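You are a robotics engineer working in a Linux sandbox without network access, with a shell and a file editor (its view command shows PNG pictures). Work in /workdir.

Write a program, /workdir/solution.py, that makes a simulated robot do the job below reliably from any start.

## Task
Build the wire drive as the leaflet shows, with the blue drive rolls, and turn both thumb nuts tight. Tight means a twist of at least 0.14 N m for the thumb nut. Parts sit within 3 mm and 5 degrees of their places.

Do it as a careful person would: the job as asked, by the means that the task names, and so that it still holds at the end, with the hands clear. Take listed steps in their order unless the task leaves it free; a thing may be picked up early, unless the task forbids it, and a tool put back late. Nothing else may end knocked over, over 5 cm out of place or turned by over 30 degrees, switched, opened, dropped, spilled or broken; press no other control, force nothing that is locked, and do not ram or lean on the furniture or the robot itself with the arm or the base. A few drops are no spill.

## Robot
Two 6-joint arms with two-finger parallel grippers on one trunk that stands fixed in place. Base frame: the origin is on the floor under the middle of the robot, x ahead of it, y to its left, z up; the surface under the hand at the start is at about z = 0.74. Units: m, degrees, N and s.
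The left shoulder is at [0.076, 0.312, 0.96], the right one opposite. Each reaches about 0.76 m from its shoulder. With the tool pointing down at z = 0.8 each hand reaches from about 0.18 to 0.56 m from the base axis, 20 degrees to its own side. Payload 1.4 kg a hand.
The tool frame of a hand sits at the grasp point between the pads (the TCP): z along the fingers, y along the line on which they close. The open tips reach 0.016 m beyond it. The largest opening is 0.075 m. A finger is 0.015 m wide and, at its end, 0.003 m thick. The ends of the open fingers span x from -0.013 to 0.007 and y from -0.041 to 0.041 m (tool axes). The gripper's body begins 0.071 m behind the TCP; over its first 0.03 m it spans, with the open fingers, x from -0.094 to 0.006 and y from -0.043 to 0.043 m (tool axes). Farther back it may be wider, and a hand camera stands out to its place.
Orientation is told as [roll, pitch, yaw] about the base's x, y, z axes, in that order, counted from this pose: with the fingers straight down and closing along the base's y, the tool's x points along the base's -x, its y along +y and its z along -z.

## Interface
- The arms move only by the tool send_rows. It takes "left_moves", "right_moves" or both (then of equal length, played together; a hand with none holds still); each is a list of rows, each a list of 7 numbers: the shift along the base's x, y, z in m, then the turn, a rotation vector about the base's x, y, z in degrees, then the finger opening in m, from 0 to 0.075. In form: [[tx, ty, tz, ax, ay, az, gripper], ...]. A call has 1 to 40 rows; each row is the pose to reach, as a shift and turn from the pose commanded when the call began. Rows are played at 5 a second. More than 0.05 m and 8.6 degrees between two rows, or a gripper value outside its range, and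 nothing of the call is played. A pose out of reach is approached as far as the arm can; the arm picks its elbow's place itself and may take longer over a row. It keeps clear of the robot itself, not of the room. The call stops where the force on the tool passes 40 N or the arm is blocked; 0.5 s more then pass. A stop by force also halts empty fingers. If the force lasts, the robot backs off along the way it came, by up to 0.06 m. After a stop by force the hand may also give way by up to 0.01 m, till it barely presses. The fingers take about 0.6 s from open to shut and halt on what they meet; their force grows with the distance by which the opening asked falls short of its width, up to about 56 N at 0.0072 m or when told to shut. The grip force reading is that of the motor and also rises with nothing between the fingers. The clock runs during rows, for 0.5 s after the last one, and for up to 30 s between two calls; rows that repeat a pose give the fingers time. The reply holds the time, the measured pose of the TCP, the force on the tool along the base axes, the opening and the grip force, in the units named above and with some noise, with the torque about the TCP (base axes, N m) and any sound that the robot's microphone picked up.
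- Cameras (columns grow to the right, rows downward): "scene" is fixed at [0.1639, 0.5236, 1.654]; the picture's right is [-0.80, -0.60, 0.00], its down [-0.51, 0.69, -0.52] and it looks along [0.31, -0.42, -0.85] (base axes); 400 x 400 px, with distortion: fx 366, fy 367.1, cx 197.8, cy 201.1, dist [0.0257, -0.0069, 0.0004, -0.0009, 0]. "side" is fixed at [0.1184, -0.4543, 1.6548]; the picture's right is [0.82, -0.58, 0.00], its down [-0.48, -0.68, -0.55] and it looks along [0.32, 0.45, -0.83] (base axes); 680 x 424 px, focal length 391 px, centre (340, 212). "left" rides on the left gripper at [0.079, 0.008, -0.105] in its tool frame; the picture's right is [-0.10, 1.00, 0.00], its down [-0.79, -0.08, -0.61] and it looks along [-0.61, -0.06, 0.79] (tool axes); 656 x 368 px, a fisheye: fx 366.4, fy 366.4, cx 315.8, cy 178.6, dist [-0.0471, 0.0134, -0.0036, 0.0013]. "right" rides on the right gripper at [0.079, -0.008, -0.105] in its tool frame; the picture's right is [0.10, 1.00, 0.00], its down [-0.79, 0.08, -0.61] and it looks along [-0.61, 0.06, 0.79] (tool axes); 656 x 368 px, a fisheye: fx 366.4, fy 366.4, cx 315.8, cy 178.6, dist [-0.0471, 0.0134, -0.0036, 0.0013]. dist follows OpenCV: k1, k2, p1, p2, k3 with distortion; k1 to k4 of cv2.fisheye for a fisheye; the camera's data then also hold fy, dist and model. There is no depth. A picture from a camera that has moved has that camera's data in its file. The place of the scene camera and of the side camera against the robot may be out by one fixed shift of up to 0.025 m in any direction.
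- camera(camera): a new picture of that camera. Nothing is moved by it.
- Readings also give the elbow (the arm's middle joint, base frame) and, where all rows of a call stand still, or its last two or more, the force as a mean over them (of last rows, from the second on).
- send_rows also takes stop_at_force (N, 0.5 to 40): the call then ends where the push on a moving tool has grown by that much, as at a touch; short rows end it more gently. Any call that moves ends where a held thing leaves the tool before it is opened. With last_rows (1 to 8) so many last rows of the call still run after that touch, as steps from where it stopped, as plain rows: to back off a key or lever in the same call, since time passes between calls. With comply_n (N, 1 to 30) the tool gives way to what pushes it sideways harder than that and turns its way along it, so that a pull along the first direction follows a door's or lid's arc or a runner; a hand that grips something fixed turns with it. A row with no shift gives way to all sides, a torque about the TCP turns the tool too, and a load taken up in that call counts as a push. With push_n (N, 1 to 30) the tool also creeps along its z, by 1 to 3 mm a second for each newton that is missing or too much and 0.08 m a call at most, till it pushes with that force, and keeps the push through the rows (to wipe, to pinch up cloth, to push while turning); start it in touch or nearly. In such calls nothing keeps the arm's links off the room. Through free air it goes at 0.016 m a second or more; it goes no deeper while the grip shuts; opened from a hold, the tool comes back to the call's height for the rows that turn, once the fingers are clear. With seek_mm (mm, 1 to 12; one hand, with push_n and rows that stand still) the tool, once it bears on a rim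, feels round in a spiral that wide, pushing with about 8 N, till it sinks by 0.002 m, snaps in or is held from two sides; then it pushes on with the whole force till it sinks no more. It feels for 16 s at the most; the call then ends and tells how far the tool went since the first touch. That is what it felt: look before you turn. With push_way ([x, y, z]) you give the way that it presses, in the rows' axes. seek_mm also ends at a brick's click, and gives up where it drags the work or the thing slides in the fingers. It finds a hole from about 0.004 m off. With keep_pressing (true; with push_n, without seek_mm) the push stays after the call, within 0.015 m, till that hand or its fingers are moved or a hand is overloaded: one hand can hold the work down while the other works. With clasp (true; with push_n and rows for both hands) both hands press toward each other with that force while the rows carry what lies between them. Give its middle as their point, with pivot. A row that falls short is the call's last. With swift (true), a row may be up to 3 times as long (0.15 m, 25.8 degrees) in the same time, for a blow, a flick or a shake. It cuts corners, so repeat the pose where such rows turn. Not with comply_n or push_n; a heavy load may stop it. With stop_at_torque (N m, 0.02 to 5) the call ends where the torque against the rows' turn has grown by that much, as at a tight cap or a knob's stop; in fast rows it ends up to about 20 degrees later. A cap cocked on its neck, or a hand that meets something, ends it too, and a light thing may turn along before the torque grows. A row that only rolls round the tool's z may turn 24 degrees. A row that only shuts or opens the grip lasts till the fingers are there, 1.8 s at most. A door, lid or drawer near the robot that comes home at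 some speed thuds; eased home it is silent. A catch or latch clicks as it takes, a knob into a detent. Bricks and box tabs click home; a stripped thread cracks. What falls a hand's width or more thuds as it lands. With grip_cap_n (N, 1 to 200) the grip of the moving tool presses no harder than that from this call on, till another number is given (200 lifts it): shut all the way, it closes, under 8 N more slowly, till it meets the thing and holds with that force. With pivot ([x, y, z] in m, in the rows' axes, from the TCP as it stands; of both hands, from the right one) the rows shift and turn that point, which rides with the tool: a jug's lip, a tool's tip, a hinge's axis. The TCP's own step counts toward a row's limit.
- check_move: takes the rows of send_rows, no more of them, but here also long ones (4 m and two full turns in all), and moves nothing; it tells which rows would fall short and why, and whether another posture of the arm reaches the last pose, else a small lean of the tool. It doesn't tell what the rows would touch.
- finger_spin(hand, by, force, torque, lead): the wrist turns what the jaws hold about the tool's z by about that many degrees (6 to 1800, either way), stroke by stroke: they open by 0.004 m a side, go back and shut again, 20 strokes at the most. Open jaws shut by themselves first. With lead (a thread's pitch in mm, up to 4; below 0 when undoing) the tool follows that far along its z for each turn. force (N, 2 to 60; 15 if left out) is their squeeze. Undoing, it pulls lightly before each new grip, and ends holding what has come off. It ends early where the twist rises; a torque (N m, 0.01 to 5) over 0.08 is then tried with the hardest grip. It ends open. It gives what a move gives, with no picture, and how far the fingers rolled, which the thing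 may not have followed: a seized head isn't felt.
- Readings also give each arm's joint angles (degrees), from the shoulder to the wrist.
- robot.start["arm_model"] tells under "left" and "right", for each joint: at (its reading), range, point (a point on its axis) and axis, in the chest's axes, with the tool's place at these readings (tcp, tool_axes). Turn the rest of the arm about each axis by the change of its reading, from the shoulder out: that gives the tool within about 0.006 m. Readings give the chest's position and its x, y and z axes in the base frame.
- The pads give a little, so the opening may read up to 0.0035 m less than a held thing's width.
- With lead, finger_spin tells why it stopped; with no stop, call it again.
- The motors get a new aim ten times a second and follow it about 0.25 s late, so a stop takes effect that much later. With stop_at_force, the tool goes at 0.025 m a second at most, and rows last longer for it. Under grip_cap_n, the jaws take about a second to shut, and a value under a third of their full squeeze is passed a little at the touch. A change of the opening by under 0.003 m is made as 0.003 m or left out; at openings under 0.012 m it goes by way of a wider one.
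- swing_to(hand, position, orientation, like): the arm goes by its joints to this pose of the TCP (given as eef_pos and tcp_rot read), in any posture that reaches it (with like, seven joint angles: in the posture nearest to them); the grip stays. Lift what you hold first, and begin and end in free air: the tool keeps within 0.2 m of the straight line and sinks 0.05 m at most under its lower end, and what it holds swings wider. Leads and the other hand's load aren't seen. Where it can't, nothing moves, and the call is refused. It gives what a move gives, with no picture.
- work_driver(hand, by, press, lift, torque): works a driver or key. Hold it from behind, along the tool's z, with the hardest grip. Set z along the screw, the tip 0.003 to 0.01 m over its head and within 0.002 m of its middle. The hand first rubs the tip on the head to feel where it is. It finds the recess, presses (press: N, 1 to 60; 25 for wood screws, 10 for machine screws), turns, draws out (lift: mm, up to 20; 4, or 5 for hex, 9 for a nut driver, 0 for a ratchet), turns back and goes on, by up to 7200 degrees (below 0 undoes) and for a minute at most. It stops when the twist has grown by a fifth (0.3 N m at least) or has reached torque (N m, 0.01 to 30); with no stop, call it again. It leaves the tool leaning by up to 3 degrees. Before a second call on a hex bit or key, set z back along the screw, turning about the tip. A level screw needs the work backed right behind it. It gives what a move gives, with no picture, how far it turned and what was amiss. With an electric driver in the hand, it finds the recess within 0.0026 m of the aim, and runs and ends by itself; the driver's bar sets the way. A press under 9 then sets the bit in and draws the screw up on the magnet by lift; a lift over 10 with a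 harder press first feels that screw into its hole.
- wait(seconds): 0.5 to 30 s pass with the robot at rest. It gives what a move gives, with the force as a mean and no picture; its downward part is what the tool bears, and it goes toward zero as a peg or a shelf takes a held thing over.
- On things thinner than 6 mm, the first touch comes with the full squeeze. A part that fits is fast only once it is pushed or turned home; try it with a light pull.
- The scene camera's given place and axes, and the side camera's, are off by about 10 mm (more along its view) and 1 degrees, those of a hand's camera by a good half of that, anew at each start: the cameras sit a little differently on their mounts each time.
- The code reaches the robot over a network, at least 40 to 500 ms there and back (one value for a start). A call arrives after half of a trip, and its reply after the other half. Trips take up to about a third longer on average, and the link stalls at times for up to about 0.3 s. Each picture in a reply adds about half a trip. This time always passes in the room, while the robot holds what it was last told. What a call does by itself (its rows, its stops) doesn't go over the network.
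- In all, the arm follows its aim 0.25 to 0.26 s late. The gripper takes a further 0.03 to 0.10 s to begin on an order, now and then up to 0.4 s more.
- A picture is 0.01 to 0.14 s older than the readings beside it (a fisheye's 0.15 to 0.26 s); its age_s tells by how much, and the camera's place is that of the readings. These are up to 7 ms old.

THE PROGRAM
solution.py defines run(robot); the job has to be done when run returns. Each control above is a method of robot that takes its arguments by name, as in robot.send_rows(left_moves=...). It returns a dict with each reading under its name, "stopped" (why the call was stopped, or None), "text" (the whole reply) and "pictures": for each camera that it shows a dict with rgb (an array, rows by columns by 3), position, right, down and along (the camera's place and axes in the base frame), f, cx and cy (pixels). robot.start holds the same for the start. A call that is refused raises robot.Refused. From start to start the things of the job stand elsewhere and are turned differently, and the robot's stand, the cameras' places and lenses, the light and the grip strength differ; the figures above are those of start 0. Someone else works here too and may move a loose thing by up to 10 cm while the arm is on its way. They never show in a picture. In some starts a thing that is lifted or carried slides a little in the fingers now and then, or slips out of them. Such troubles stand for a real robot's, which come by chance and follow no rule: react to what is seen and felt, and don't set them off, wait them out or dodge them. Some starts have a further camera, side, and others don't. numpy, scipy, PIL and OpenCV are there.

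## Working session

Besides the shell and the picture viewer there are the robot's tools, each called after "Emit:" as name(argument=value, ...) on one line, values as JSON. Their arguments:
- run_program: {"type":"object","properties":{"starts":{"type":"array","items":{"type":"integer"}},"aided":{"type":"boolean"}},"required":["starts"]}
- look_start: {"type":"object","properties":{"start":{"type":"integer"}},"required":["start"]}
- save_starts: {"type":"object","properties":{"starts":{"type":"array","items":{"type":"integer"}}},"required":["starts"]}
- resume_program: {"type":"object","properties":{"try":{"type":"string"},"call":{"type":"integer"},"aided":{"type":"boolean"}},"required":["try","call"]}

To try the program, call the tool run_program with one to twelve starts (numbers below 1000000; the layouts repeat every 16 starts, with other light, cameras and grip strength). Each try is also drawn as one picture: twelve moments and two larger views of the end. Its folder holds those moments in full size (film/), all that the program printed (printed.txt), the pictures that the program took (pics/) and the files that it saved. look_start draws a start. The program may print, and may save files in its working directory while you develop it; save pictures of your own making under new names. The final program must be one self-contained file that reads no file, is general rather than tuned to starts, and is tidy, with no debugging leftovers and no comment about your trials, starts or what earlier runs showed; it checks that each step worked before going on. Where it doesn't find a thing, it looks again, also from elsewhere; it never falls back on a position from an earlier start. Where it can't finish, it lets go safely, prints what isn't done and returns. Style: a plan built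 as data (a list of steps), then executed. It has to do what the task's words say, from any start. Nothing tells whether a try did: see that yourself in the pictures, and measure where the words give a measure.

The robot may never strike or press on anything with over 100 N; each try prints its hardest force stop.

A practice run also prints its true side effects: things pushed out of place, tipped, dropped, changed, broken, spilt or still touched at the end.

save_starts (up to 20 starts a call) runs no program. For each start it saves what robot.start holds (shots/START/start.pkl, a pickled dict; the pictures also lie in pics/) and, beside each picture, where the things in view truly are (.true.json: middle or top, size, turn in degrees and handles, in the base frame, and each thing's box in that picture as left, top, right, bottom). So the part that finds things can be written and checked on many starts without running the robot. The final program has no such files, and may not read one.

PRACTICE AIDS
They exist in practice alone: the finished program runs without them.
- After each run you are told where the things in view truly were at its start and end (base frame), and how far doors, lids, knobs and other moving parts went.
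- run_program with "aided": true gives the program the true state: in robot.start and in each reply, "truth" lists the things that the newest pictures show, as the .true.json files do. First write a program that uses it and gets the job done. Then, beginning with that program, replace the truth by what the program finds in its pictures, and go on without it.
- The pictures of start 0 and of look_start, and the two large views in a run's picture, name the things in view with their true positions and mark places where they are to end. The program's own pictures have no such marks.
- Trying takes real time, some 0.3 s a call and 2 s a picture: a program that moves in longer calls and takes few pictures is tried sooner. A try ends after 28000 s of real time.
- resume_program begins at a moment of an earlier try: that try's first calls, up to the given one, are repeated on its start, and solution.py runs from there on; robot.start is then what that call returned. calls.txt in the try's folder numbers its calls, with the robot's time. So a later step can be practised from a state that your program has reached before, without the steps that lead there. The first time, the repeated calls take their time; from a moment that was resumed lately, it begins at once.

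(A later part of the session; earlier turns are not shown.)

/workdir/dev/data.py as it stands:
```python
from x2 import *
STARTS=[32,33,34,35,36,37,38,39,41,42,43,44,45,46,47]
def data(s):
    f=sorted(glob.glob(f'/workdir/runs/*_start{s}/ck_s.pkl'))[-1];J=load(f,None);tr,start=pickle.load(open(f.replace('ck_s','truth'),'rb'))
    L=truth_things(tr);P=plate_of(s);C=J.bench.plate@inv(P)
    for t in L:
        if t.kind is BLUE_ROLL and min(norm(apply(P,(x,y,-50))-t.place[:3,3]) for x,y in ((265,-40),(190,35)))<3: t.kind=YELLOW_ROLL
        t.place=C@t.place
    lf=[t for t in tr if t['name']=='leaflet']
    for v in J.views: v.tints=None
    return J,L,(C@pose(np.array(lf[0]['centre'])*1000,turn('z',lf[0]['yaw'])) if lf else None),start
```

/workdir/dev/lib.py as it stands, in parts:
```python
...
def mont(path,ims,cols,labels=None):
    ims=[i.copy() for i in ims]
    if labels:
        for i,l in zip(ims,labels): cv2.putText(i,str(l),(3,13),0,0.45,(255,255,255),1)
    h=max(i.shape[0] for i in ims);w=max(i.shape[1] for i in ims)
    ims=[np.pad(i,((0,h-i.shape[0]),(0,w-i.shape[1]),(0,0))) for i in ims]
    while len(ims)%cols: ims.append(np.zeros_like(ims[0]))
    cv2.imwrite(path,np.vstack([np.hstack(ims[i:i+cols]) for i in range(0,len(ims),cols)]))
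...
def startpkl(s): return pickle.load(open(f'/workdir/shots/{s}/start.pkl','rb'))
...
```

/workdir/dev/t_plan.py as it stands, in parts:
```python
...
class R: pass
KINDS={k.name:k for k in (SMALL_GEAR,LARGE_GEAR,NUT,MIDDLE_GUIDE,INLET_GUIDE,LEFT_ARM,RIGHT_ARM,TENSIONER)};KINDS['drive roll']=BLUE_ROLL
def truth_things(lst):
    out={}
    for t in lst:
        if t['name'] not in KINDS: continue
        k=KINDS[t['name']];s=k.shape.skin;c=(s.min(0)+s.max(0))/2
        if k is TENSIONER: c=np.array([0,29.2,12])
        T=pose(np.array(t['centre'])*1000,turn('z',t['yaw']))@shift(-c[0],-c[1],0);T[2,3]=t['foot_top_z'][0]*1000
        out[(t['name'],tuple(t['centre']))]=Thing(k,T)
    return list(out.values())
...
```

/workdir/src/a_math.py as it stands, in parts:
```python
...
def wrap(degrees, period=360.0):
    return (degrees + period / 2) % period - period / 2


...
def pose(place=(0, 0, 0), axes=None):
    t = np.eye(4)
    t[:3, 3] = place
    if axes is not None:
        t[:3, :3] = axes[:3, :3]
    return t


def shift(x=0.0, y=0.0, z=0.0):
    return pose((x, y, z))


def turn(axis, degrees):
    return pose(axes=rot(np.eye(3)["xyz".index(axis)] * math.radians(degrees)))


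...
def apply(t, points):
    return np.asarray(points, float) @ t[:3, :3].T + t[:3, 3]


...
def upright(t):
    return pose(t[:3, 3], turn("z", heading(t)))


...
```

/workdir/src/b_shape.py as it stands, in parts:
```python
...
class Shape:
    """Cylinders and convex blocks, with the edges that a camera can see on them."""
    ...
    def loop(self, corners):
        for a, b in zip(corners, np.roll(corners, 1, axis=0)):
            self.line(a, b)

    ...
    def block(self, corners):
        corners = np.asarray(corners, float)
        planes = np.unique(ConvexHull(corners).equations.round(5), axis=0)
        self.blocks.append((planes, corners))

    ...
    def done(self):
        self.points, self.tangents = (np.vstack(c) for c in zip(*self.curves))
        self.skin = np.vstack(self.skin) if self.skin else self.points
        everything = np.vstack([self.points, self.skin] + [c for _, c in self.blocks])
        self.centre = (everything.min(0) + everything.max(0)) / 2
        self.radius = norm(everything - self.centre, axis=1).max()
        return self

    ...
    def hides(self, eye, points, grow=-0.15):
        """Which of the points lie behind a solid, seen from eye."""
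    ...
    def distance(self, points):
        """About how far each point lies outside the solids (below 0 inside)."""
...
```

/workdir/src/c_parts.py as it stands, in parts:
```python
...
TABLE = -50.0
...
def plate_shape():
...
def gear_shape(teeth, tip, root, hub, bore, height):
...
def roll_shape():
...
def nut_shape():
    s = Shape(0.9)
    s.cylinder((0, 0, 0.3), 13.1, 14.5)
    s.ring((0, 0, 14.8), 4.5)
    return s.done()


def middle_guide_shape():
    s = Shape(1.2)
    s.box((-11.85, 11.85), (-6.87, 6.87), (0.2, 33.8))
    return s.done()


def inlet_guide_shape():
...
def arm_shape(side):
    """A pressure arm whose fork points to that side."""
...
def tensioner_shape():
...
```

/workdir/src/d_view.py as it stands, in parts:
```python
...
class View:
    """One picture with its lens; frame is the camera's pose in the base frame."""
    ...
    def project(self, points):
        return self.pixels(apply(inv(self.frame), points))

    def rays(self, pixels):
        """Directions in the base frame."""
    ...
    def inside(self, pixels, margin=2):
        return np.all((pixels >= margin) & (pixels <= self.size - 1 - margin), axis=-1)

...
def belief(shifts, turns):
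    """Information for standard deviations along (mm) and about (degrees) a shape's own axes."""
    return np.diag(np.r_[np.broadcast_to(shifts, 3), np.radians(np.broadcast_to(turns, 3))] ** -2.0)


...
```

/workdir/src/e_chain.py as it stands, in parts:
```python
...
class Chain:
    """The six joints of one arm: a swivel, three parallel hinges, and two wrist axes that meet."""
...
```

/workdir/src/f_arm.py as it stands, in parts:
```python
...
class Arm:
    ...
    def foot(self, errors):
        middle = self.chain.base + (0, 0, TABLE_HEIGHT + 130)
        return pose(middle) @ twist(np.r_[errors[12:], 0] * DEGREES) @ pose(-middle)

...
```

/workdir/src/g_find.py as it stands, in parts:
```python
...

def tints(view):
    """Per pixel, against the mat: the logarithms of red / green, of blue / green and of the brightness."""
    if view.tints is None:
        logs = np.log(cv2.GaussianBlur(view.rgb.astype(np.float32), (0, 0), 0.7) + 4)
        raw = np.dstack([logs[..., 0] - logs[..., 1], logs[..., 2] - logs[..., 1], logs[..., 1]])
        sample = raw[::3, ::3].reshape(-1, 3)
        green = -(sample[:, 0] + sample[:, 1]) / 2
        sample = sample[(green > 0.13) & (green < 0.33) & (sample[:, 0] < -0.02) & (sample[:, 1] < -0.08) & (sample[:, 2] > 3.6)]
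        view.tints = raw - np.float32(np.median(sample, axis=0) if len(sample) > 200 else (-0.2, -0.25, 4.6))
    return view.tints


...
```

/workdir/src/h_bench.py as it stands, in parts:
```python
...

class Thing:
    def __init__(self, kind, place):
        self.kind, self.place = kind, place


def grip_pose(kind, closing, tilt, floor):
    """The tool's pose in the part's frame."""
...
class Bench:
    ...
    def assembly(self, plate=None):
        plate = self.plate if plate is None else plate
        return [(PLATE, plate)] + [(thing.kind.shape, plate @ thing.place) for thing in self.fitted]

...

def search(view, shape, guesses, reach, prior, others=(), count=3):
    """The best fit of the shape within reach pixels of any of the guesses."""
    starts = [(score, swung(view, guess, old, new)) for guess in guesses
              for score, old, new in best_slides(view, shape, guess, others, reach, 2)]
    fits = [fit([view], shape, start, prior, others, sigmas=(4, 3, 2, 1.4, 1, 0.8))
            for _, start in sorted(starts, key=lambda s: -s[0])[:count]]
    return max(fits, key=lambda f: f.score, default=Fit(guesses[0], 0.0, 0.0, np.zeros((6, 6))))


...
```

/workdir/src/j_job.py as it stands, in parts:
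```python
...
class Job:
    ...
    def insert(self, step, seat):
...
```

View /workdir/v/a.png

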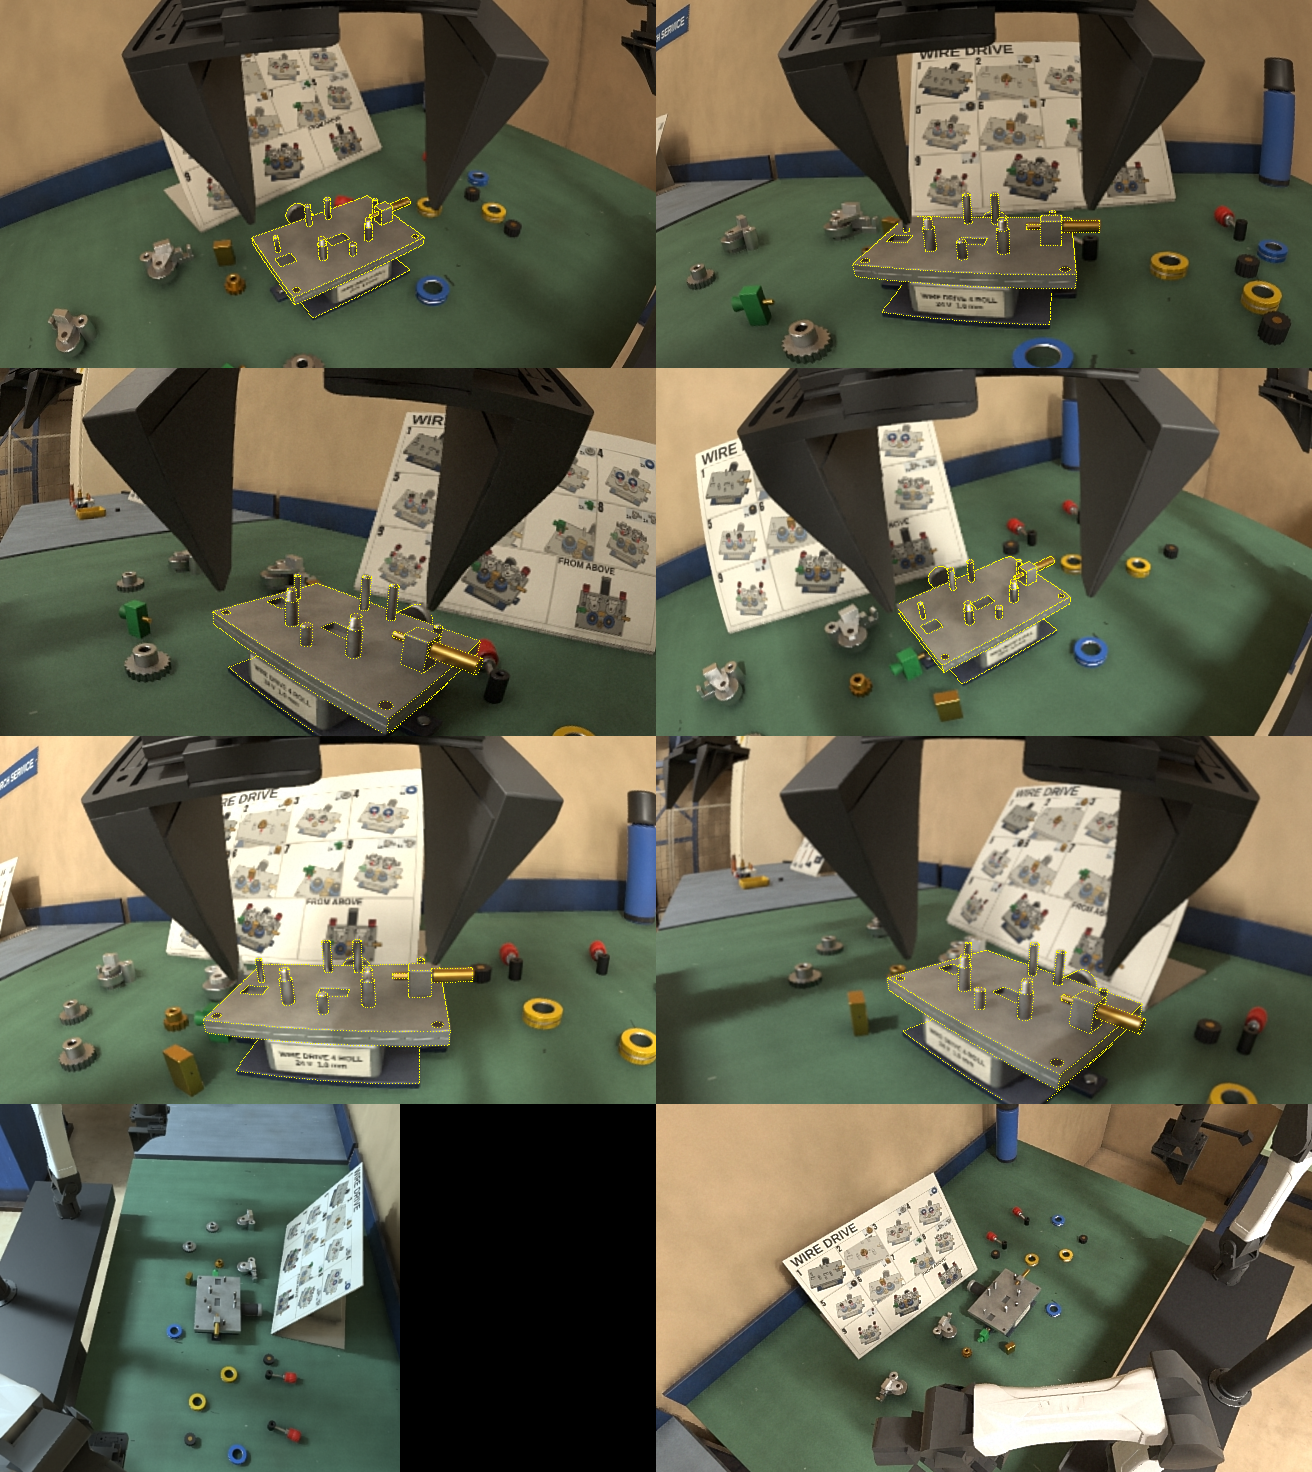

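```bash
cd /workdir; cat >> src/c_parts.py <<'E'


def leaflet_shape():
    """The sheet leans back from the x axis, on a flat foot."""
    s = Shape(8.0)
    sheet = np.array([(-210, 0, 0), (210, 0, 0), (210, 134, 265), (-210, 134, 265)], float)
    s.loop(sheet)
    s.block(np.vstack([sheet, [(-210, 193, 0), (210, 193, 0)]]))
    return s.done()
E
python - <<'E'
p='src/d_kinds.py'
open(p,'w').write('''

MAT, BLUE, GREEN, RED, YELLOW, BRASS, STEEL, BLACK, OTHER, HIDDEN = range(10)


class Kind:
    """A kind of part and how it is taken: about an upright through hold, with the fingertips down to one of the floors.

    widths maps the directions of closing that are allowed (degrees from the part's y) to the width between the pads.
    """

    def __init__(self, name, count, shape, colours, floors, widths, hold=(0, 0), period=360):
        self.name, self.count, self.shape, self.colours = name, count, shape, colours
        self.floors, self.widths, self.hold, self.period = floors, widths, hold, period
        self.height = shape.skin[:, 2].max()
        self.round, self.flat = period < 90, len(widths) <= 4
        self.worth = np.zeros(HIDDEN + 1, np.float32)
        self.worth[[MAT, *colours]] = [-1, 1] + [0.6] * (len(colours) - 1)


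def all_round(width):
    return dict.fromkeys(range(0, 360, 15), width)


def four_ways(thickness, length):
    return {0: thickness, 90: length, 180: thickness, 270: length}


PLATE, LEAFLET = plate_shape(), leaflet_shape()
SMALL_GEAR = Kind("small gear", 1, gear_shape(12, 13.45, 11.95, 8.96, 4.03, 18), (BRASS, YELLOW, BLACK), (9.8,), all_round(18), period=30)
LARGE_GEAR = Kind("large gear", 2, gear_shape(20, 20.9, 19.15, 10.67, 5.07, 20), (STEEL, BLACK), (10.2,), all_round(21.3), period=18)
BLUE_ROLL = Kind("blue drive roll", 2, roll_shape(), (BLUE, STEEL, BLACK), (2.0,), all_round(40), period=0)
YELLOW_ROLL = Kind("yellow drive roll", 2, BLUE_ROLL.shape, (YELLOW, BRASS, STEEL, BLACK), (2.0,), all_round(40), period=0)
NUT = Kind("thumb nut", 2, nut_shape(), (BLACK, STEEL, BRASS), (3.5,), all_round(26), period=0)
MIDDLE_GUIDE = Kind("middle guide", 1, middle_guide_shape(), (BRASS, YELLOW), (20.0, 25.0), four_ways(13.8, 23.7), period=180)
INLET_GUIDE = Kind("inlet guide", 1, inlet_guide_shape(), (GREEN, BRASS), (20.0, 25.0), {0: 15.5, 180: 15.5})
LEFT_ARM = Kind("left pressure arm", 1, arm_shape(-1), (STEEL, BLACK), (30.0, 33.5), four_ways(11.8, 23.7), (-27.7, -2.2))
RIGHT_ARM = Kind("right pressure arm", 1, arm_shape(1), (STEEL, BLACK), (30.0, 33.5), four_ways(11.8, 23.7), (27.7, -2.2))
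TENSIONER = Kind("tensioner", 2, tensioner_shape(), (RED, BLACK, STEEL), (11.0, 15.7), all_round(16.2))
KINDS = (SMALL_GEAR, LARGE_GEAR, BLUE_ROLL, YELLOW_ROLL, NUT, MIDDLE_GUIDE, INLET_GUIDE, LEFT_ARM, RIGHT_ARM, TENSIONER)


class Thing:
    def __init__(self, kind, place):
        self.kind, self.place = kind, place

    @property
    def middle(self):
        return apply(self.place, self.kind.shape.centre)
''')
p='src/h_bench.py';s=open(p).read()
s=s.replace('''class Thing:
    def __init__(self, kind, place):
        self.kind, self.place = kind, place


''','');open(p,'w').write(s)
p='dev/t_plan.py';s=open(p).read()
s=s.replace("KINDS={k.name:k for k in (SMALL_GEAR,LARGE_GEAR,NUT,MIDDLE_GUIDE,INLET_GUIDE,LEFT_ARM,RIGHT_ARM,TENSIONER)};KINDS['drive roll']=BLUE_ROLL","NAMES={'small gear':SMALL_GEAR,'large gear':LARGE_GEAR,'thumb nut':NUT,'middle wire guide':MIDDLE_GUIDE,'inlet guide':INLET_GUIDE,'left-hand pressure arm':LEFT_ARM,'right-hand pressure arm':RIGHT_ARM,'tensioner':TENSIONER,'drive roll':BLUE_ROLL}").replace("not in KINDS","not in NAMES").replace("KINDS[t","NAMES[t")
open(p,'w').write(s)
E
cat >> src/g_find.py <<'E'


def colours(view, solids):
    """The colour of every second pixel; HIDDEN where the hand or one of the solids shows."""
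    u, v, light = cv2.split(np.ascontiguousarray(tints(view)[::2, ::2]))
    grey, gold = np.hypot(u - 0.28, v - 0.1) < 0.2, (v < -0.4) & (u > 0.1)
    tests = {MAT: (np.hypot(u, v) < 0.12) & (light > -1.1), BLUE: (v > 0.36) & (u < 0.2), GREEN: (u < -0.25) & (v < -0.1),
             RED: (u > 0.85), YELLOW: gold & (light > 0.1), BRASS: gold, STEEL: grey & (light > -0.55), BLACK: grey | (light < -1.1)}
    labels = np.select(list(tests.values()), list(tests), OTHER).astype(np.uint8)
    pixels = np.dstack(np.meshgrid(*(np.arange(1, n, 4) for n in view.size)))
    hidden = np.zeros(pixels.shape[:2], bool)
    for shape, place in list(view.covers) + list(solids):
        hidden |= silhouette(view, shape, place, pixels, 2.0)
    labels[cv2.resize(hidden.astype(np.uint8), labels.shape[::-1], interpolation=cv2.INTER_NEAREST) > 0] = HIDDEN
    return labels


def silhouette(view, shape, place, pixels, grow=0.0):
    back = inv(place)
    eye = apply(back, view.frame[:3, 3])
    return shape.hides(eye, eye + 2000 * view.rays(pixels.reshape(-1, 2)) @ back[:3, :3].T, grow).reshape(pixels.shape[:-1])


class Survey:
    """What several pictures show of the table round the plate, leaving out the solids that are known."""

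    CELL = 4.0

    def __init__(self, views, plate, solids):
        self.views, self.plate, self.solids = views, plate, solids
        self.labels = [colours(view, solids) for view in views]
        self.cells = np.dstack(np.meshgrid(np.arange(-580, 581, self.CELL), np.arange(-320, 421, self.CELL)))

    def shares(self, height):
        """Per colour and cell at this height, the weight of the pictures that show that colour there."""
        points = apply(self.plate, np.dstack([self.cells, np.full(self.cells.shape[:2], TABLE + height)]))
        total = np.zeros((HIDDEN,) + points.shape[:2], np.float32)
        for view, labels in zip(self.views, self.labels):
            seen = apply(inv(view.frame), points)
            found = cv2.remap(labels, (view.pixels(seen) / 2).astype(np.float32), None, cv2.INTER_NEAREST, borderValue=HIDDEN)
            weight = np.where(seen[..., 2] > 0, (300 / norm(seen, axis=2)) ** 3, 0)
            total += (found == np.arange(HIDDEN)[:, None, None]) * weight.astype(np.float32)
        return total

    def leaflet(self):
        """Its foot is a straight edge of its own length at which the mat ends."""
        shares = self.shares(0)
        mat = (np.minimum(4 * shares[MAT], shares.sum(0)) * 2 - shares.sum(0)) / (shares.sum(0) + 0.03)
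        x, y = np.meshgrid(*[np.arange(-64, 65) * self.CELL] * 2)
        yaws, scores = np.arange(-30, 31, 2), []
        for a in np.radians(yaws):
            side, back = np.abs(x * math.cos(a) + y * math.sin(a)) - 210, y * math.cos(a) - x * math.sin(a)
            paper = np.float32((side < 0) & (back > 0) & (back < 40))
            rim = np.float32((side < 30) & (back > -24) & (back < 40)) - paper
            scores.append(cv2.filter2D(mat, -1, rim / rim.sum() - paper / paper.sum()) * (self.cells[..., 1] > 70))
        k, row, column = np.unravel_index(np.argmax(scores), np.shape(scores))
        guess = self.plate @ shift(*self.cells[row, column], TABLE) @ turn("z", yaws[k])
        return upright(fit(self.views, LEAFLET, guess, belief((15, 8, 1), (0.2, 0.2, 2)), self.solids, sigmas=(5, 3, 2)).place)

    def spots(self, colour):
        """Places on the table where a patch of this colour stands out."""
        shares = self.shares(8)
        share = shares[colour] / (shares.sum(0) + 0.03)
        peak = cv2.GaussianBlur(share, (0, 0), 1.6) - cv2.GaussianBlur(share, (0, 0), 7)
        tops = (peak >= cv2.dilate(peak, np.ones((9, 9), np.uint8))) & (peak > 0.13)
        return [apply(self.plate, (*cell, TABLE)) for cell in self.cells[tops]]

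    def best_views(self, point, count):
        def worth(k):
            view = self.views[k]
            seen = apply(inv(view.frame), point + 25 * np.array(list(itertools.product((-1, 0, 1), (-1, 0, 1), (0, 1)))))
            pixels = view.pixels(seen)
            free = view.inside(pixels) & (seen[:, 2] > 0)
            free[free] = self.labels[k][tuple((pixels[free, ::-1] / 2).astype(int).T)] != HIDDEN
            return free.mean() ** 3 * (view.frame[2, 3] - point[2]) ** 0.5 / norm(view.frame[:3, 3] - point) ** 2.5

        order = sorted(range(len(self.views)), key=worth, reverse=True)[:count]
        return [k for k in order if worth(k) > 0.2 * worth(order[0])]

    def match(self, kind, point, poses):
        """Those of the poses, slid about near the point, whose silhouettes cover the most of the kind's colours."""
        slides = np.dstack(np.meshgrid(*[np.arange(-24, 25, 2.0)] * 2))
        middle = point + (0, 0, kind.shape.centre[2])
        places = [pose(point - apply(p, kind.shape.centre) * (1, 1, 0)) @ p for p in poses]
        totals, areas = np.zeros((len(poses),) + slides.shape[:2]), np.zeros(len(poses))
        for k in self.best_views(point, 3):
            view, worth = self.views[k], kind.worth[self.labels[k]]
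            centre = view.project(middle)
            scale = view.focal[0] / norm(view.frame[:3, 3] - middle)
            r = int(kind.shape.radius * scale * 0.62) + 3
            moves = (view.project(middle + np.dstack([slides, 0 * slides[..., 0]])) - centre) / 2
            reach = int(np.abs(moves).max()) + 2
            patch = cv2.getRectSubPix(np.pad(worth, 1), (2 * (r + reach) + 1,) * 2, tuple(centre / 2 + 1))
            pixels = centre + 2.0 * np.dstack(np.meshgrid(*[np.arange(-r, r + 1)] * 2))
            for n, place in enumerate(places):
                inner = silhouette(view, kind.shape, place, pixels).astype(np.float32)
                rim = cv2.dilate(inner, np.ones((5, 5), np.uint8)) - inner
                answer = cv2.matchTemplate(patch, inner, cv2.TM_CCORR) - 0.5 * cv2.matchTemplate(np.maximum(patch, 0), rim, cv2.TM_CCORR)
                totals[n] += cv2.remap(answer, (moves + reach).astype(np.float32), None, cv2.INTER_LINEAR)
                areas[n] += inner.sum()
        tops = totals.reshape(len(poses), -1)
        return [(tops[n].max() / max(areas[n], 1), tops[n].max(), shift(*slides.reshape(-1, 2)[tops[n].argmax()]) @ places[n])
                for n in np.argsort(-tops.max(1))]

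    def identify(self, kind, point, poses):
        """How well a thing of this kind explains what shows at the point, and its place."""
        matches = self.match(kind, point, poses)
        if matches[0][0] < 0.2:
            return 0.0, None
        results = []
        for fill, cover, place in matches[:3]:
            if cover > 0.8 * matches[0][1]:
                views = [self.views[k] for k in self.best_views(apply(place, kind.shape.centre * (1, 1, 0)), 2)]
                fits = [fit([view], kind.shape, place, belief((4, 4, 2), (0.5, 0.5, 8)), self.solids, sigmas=(2.5, 1.6, 1)) for view in views]
                results.append((fill + np.mean([f.score for f in fits] or [0]), fits[0].place if fits else place, fill, cover, [f.score for f in fits]))
        return max(results, key=lambda r: r[0], default=(0.0, None))
E
cat > dev/t_det.py <<'E'
from data import *
for s in map(int,sys.argv[1:]):
    J,L,lf,st=data(s);B=J.bench;t0=time.time()
    S=Survey(J.views,B.plate,B.assembly());leaf=S.leaflet();print('==',s,'leaflet',d6(lf@shift(0,-96.5,-133),leaf),round(time.time()-t0,1))
    S=Survey(J.views,B.plate,B.assembly()+[(LEAFLET,leaf)]);C=[]
    for c in (BLUE,GREEN,RED,YELLOW,BRASS,STEEL,BLACK):
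        for p in S.spots(c):
            for k in KINDS:
                if c in k.colours[:1 if k.colours[0] in(BLUE,GREEN,RED) else 2]:
                    r=S.identify(k,p,[turn('z',a) for a in (np.arange(0,k.period,15) if not k.round else (0,))])
                    if r[1] is not None: C.append((k,c,p,r))
    print('time',round(time.time()-t0,1),len(C))
    pickle.dump([(k.name,c,p,r) for k,c,p,r in C],open(f'dev/det_{s}.pkl','wb'))
    used=set()
    for t in L:
        near=sorted([i for i,x in enumerate(C) if norm((Thing(x[0],x[3][1]).middle-t.middle)[:2])<35],key=lambda i:-C[i][3][0]);used|=set(near)
        good=[i for i in near if C[i][0] is t.kind][:1];bad=[i for i in near if C[i][0] is not t.kind][:1]
        f=lambda i:'%s %.2f (%.2f %d %s)'%(C[i][0].name,C[i][3][0],C[i][3][2],C[i][3][3],np.round(C[i][3][4],2))
        e=d6(t.place,C[good[0]][3][1]) if good else None
        print('  ',f(good[0])+' %s %d'%(e[:3].round(),wrap(e[5],t.kind.period) if not t.kind.round else 0) if good else 'MISSED '+t.kind.name+str(apply(inv(B.plate),t.middle)),'| vs',f(bad[0]) if bad else '')
    print('   false',[(C[i][0].name,round(C[i][3][0],2),apply(inv(B.plate),C[i][2])[:2].round()) for i in sorted(set(range(len(C)))-used,key=lambda i:-C[i][3][0])[:3]])
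E
python dev/t_det.py 43 > v/o1.txt & python dev/t_det.py 32 > v/o2.txt; wait; cat v/o1.txt v/o2.txt
```

```text
== 43 leaflet [ 2.55  7.27 -0.78  0.    0.   -0.33] 1.2
time 24.0 82
   small gear 1.32 (0.75 361 [0.57 0.56]) [ 0.  3. -0.] 0 | vs 
   large gear 1.33 (0.72 693 [0.61 0.62]) [-1.  0.  0.] 0 | vs thumb nut 0.80 (0.51 318 [0.3  0.28])
   blue drive roll 1.34 (0.62 746 [0.73 0.71]) [ 1.  1. -1.] 0 | vs 
   left pressure arm 1.22 (0.66 1103 [0.57 0.54]) [-0.  4. -2.] 0 | vs large gear 0.94 (0.68 447 [0.29 0.24])
   tensioner 1.03 (0.52 345 [0.43 0.6 ]) [-2.  3.  1.] 0 | vs thumb nut 0.56 (0.34 219 [0.22 0.24])
   large gear 1.16 (0.63 335 [0.57 0.47]) [-0.  1. -0.] 0 | vs thumb nut 0.71 (0.41 123 [0.18 0.41])
   blue drive roll 1.36 (0.65 421 [0.69 0.73]) [ 0.  4. -1.] 0 | vs 
   right pressure arm 1.24 (0.70 1221 [0.53 0.53]) [ 2.  4. -1.] 0 | vs left pressure arm 0.99 (0.72 982 [0.28 0.27])
   tensioner 1.02 (0.44 214 [0.57 0.59]) [ 1.  5. -1.] 0 | vs 
   middle guide 1.41 (0.77 494 [0.66 0.63]) [ 1.  4. -1.] -1 | vs small gear 0.85 (0.74 277 [0.11 0.11])
   inlet guide 1.41 (0.81 518 [0.53 0.67]) [-1.  1. -0.] 0 | vs 
   thumb nut 1.31 (0.64 263 [0.6  0.74]) [-0.  3.  0.] 0 | vs 
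   thumb nut 1.25 (0.58 264 [0.67 0.67]) [0. 1. 0.] 0 | vs 
   yellow drive roll 1.36 (0.62 449 [0.75 0.73]) [ 2.  2. -0.] 0 | vs small gear 0.71 (0.45 165 [0.25 0.29])
   yellow drive roll 1.38 (0.62 461 [0.67 0.85]) [ 1.  3. -0.] 0 | vs thumb nut 0.59 (0.28 156 [0.29 0.32])
   false [('large gear', np.float64(0.89), array([-232.,  152.])), ('left pressure arm', np.float64(0.87), array([-180.,  128.])), ('left pressure arm', np.float64(0.85), array([  96., -320.]))]
== 32 leaflet [-2.05  5.48 -0.29  0.    0.   -0.98] 1.3
time 24.0 79
   small gear 1.36 (0.72 339 [0.6 0.7]) [-1.  0.  0.] 0 | vs 
   large gear 0.99 (0.64 472 [0.15 0.53]) [-5.  1. -0.] 0 | vs thumb nut 0.72 (0.48 210 [0.22 0.26])
   blue drive roll 1.25 (0.60 687 [0.66 0.63]) [ 1. -1. -1.] 0 | vs 
   left pressure arm 1.18 (0.70 1080 [0.49 0.48]) [-1. -0. -1.] -2 | vs large gear 0.86 (0.71 417 [0.15 0.14])
   tensioner 0.97 (0.42 277 [0.52 0.59]) [-1.  4. -1.] 1 | vs thumb nut 0.49 (0.28 113 [0.16 0.24])
   large gear 1.27 (0.74 475 [0.54 0.53]) [-2. -3. -0.] 0 | vs thumb nut 0.70 (0.44 157 [0.15 0.38])
   blue drive roll 1.32 (0.65 396 [0.66 0.68]) [ 3. -1. -1.] 0 | vs 
   right pressure arm 1.21 (0.74 1622 [0.44 0.51]) [-1. -0. -0.] 1 | vs large gear 0.90 (0.73 656 [0.16 0.17])
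   tensioner 0.53 (0.29 119 [0.22 0.26]) [ 4.  9. -0.] -1 | vs thumb nut 0.45 (0.27 87 [0.19 0.19])
   middle guide 1.42 (0.78 610 [0.72 0.58]) [-1.  1. -0.] 0 | vs small gear 0.80 (0.71 333 [0.08 0.11])
   inlet guide 1.30 (0.76 415 [0.64 0.44]) [-2. -1. -0.] 0 | vs 
   thumb nut 1.30 (0.62 392 [0.64 0.72]) [2. 0. 0.] 0 | vs 
   thumb nut 1.10 (0.43 140 [0.63 0.71]) [ 5. -4. -0.] 0 | vs 
   yellow drive roll 1.21 (0.55 377 [0.7  0.61]) [ 3. -6. -1.] 0 | vs small gear 0.46 (0.31 101 [0.14 0.18])
   yellow drive roll 1.27 (0.62 504 [0.68 0.63]) [ 3. -2. -1.] 0 | vs small gear 0.56 (0.36 146 [0.15 0.25])
   false [('right pressure arm', np.float64(0.75), array([-108., -320.])), ('right pressure arm', np.float64(0.74), array([ -84., -320.])), ('right pressure arm', np.float64(0.73), array([ 132., -320.]))]
```

```bash
cd /workdir; python - <<'E'
p='src/g_find.py';s=open(p).read()
a=s.index("    def spots(self")
b=s.index("    def best_views")
s=s[:a]+'''    def spots(self, shares, colours):
        """Places on the table where a patch of these colours stands out, the plainest first."""
        share = shares[list(colours)].sum(0) / (shares.sum(0) + 0.03)
        around = cv2.GaussianBlur(shares[MAT] / (shares.sum(0) + 0.03), (0, 0), 10)
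        peak = cv2.GaussianBlur(share, (0, 0), 1.8) - cv2.GaussianBlur(share, (0, 0), 8)
        tops = (peak >= cv2.dilate(peak, np.ones((11, 11), np.uint8))) & (peak > 0.1) & (around > 0.2)
        return [apply(self.plate, (*cell, TABLE)) for cell in self.cells[tops][np.argsort(-peak[tops])]]

'''+s[b:]
s=s.replace("np.arange(-24, 25, 2.0)","np.arange(-32, 33, 2.0)")
a=s.index("    def identify(self")
s=s[:a]+'''    def identify(self, kind, point, poses):
        """The thing of this kind that best explains what shows at the point, with its score; or None."""
        matches, things = self.match(kind, point, poses), []
        for fill, cover, place in matches[:4]:
            if fill > 0.2 and cover > 0.8 * matches[0][1]:
                fits = [search(self.views[k], kind.shape, [place], 5, belief((4, 4, 2), (0.5, 0.5, 8)), self.solids, 1, (2.5, 1.6, 1))
                        for k in self.best_views(apply(place, kind.shape.centre * (1, 1, 0)), 3)]
                fits = sorted(fits, key=lambda f: -f.score * min(1, f.length / 100))[:2]
                if fits:
                    things.append(Thing(kind, fits[0].place, np.mean([f.score for f in fits]) + 0.3 * (fill - 0.65)))
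        return max(things, key=lambda thing: thing.score, default=None)

    def things(self, wanted):
        """The most likely places of things of the wanted kinds."""
        shares, found = self.shares(8), []
        for kind in (k for k in KINDS if k in wanted):
            poses = [turn("z", a) for a in ((0,) if kind.round else range(0, kind.period, 15))]
            for point in self.spots(shares, (YELLOW, BRASS) if kind.colours[0] in (YELLOW, BRASS) else kind.colours[:1])[:10]:
                sure = [t for t in found if t.score > SURE]
                if sum(t.kind is kind for t in sure) < wanted.count(kind) and not any(t.covers(point) for t in sure):
                    found += filter(None, [self.identify(kind, point, poses)])
        chosen = []
        for thing in sorted(found, key=lambda t: -t.score):
            room = sum(t.kind is thing.kind for t in chosen) < wanted.count(thing.kind)
            if room and not any(t.covers(thing.middle) or thing.covers(t.middle) for t in chosen):
                chosen.append(thing)
        return chosen
'''
s=s.replace("def tints(view):","SURE, LIKELY = 0.45, 0.32\n\n\ndef tints(view):")
open(p,'w').write(s)
p='src/d_kinds.py';s=open(p).read()
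s=s.replace('''    def __init__(self, kind, place):
        self.kind, self.place = kind, place
''','''    def __init__(self, kind, place, score=1.0):
        self.kind, self.place, self.score = kind, place, score
''')
s+='''
    def covers(self, point):
        return self.kind.shape.distance(apply(inv(self.place), [(*point[:2], self.middle[2])]))[0] < 6
'''
open(p,'w').write(s)
p='src/h_bench.py';s=open(p).read()
a=s.index("def search(view");t=s[a:];s=s[:a].rstrip()+"\n";open(p,'w').write(s)
t=t.replace("others=(), count=3):","others=(), count=3, sigmas=(4, 3, 2, 1.4, 1, 0.8)):").replace("others, sigmas=(4, 3, 2, 1.4, 1, 0.8))\n            for _","others, sigmas=sigmas)\n            for _")
open('src/d_view.py','a').write("\n\n"+t)
E
cat > dev/t_det.py <<'E'
from data import *
for s in map(int,sys.argv[1:]):
    J,L,lf,st=data(s);B=J.bench;t0=time.time()
    S=Survey(J.views,B.plate,B.assembly());leaf=S.leaflet();e=d6(lf@shift(0,-96.5,-133),leaf)
    S=Survey(J.views,B.plate,B.assembly()+[(LEAFLET,leaf)]);F=S.things([k for k in KINDS for _ in range(k.count)]);o=[];errs=[]
    for t in L:
        g=[f for f in F if f.kind is t.kind and norm((f.middle-t.middle)[:2])<20]
        if not g: o.append('MISSED %s %s'%(t.kind.name,apply(inv(B.plate),t.middle).round()));continue
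        F.remove(g[0]);d=d6(t.place,g[0].place);errs.append(norm(d[:2]));y=0 if t.kind.round else wrap(d[5],t.kind.period)
        if g[0].score<SURE or abs(y)>5 or errs[-1]>10: o.append('%s %.2f %s %d'%(t.kind.name,g[0].score,d[:3].round(),y))
    print(s,'leaf',e[[0,1,5]].round(),'t',round(time.time()-t0),'err',np.round(np.percentile(errs,(50,100)),1),o,['FALSE %s %.2f %s'%(f.kind.name,f.score,apply(inv(B.plate),f.middle).round()) for f in F])
E
python dev/t_det.py 32 33 34 35 36 37 38 39 > v/o1.txt & python dev/t_det.py 41 42 43 44 45 46 47 > v/o2.txt; wait; cat v/o1.txt v/o2.txt
```

```text
32 leaf [-2.  5. -1.] t 5 err [1.9 6.2] [] []
33 leaf [-3.  7. -1.] t 4 err [2.2 7.2] [] []
34 leaf [-0.  6. -0.] t 6 err [ 2.1 11.9] ['blue drive roll 0.60 [ -3. -11.  -4.] 0', 'thumb nut 0.63 [  2. -10.  -1.] 0', 'yellow drive roll 0.61 [  3. -11.  -2.] 0'] []
35 leaf [0. 7. 0.] t 4 err [1.7 6.1] [] []
36 leaf [0. 7. 0.] t 5 err [2.1 5.7] ['tensioner 0.43 [-2.  5. -1.] 0'] []
37 leaf [-1.  6. -1.] t 6 err [1.5 4.1] ['large gear 0.43 [-1.  0.  0.] 0', 'large gear 0.44 [ 3. -1.  1.] 0'] []
38 leaf [1. 8. 0.] t 4 err [1.7 4.7] [] []
39 leaf [-1.  8.  0.] t 4 err [ 2.6 11.7] ['large gear 0.48 [ -2. -12.  -0.] 0'] []
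41 leaf [-1. 10. -0.] t 4 err [1.7 6.2] [] []
42 leaf [-1.  9. -0.] t 6 err [2.3 3.7] [] []
43 leaf [ 3.  7. -0.] t 4 err [2.4 4.3] [] []
44 leaf [ 0.  7. -0.] t 6 err [1.9 3.4] [] []
45 leaf [ 2. 10. -0.] t 4 err [1.9 8.7] ['tensioner 0.43 [ 7.  5. -3.] 3'] []
46 leaf [ 0. 11.  0.] t 5 err [1.5 6.7] [] []
47 leaf [-3.  6. -0.] t 5 err [1.4 5.5] [] []
```

```bash
cd /workdir; python - <<'E'
import sys;sys.path.insert(0,'dev')
from data import *
d=startpkl(40)
for n in('left','right'):
    c=Chain(d,n);print(c.range.T,c.base,c.shoulder,c.links)
ims=[]
for n in ('scene','side'):
    if n not in d['pictures']: continue
    v=View(d['pictures'][n]);im=cv2.resize(v.rgb[:,:,::-1],None,fx=1.6,fy=1.6)
    for x in range(-100,301,100):
        for y in range(-600,501,100):
            u,w=v.project(np.array([x,y,740.]))*1.6;cv2.circle(im,(int(u),int(w)),2,(0,255,255),-1)
            if y%200==0 and x in(0,200): cv2.putText(im,f'{x},{y}',(int(u)+3,int(w)),0,0.4,(0,255,255))
    ims.append(im[:,-760:] if n=='side' else im)
mont('v/a.png',ims,2)
E
```

```text
[[-148.  -88.    2.  -88.    2. -118.]
 [ 173.  118.  175.   88.  178.  118.]] [ 59.88 299.92   0.  ] (960.0999999999999+20.01247701755335j) [264.01 252.28  73.95]
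[[-148.  -88.    2.  -88.    2. -118.]
 [ 173.  118.  175.   88.  178.  118.]] [  60.12 -300.08    0.  ] (960.0999999999999+19.956442757081756j) [263.96 252.18  73.96]
```

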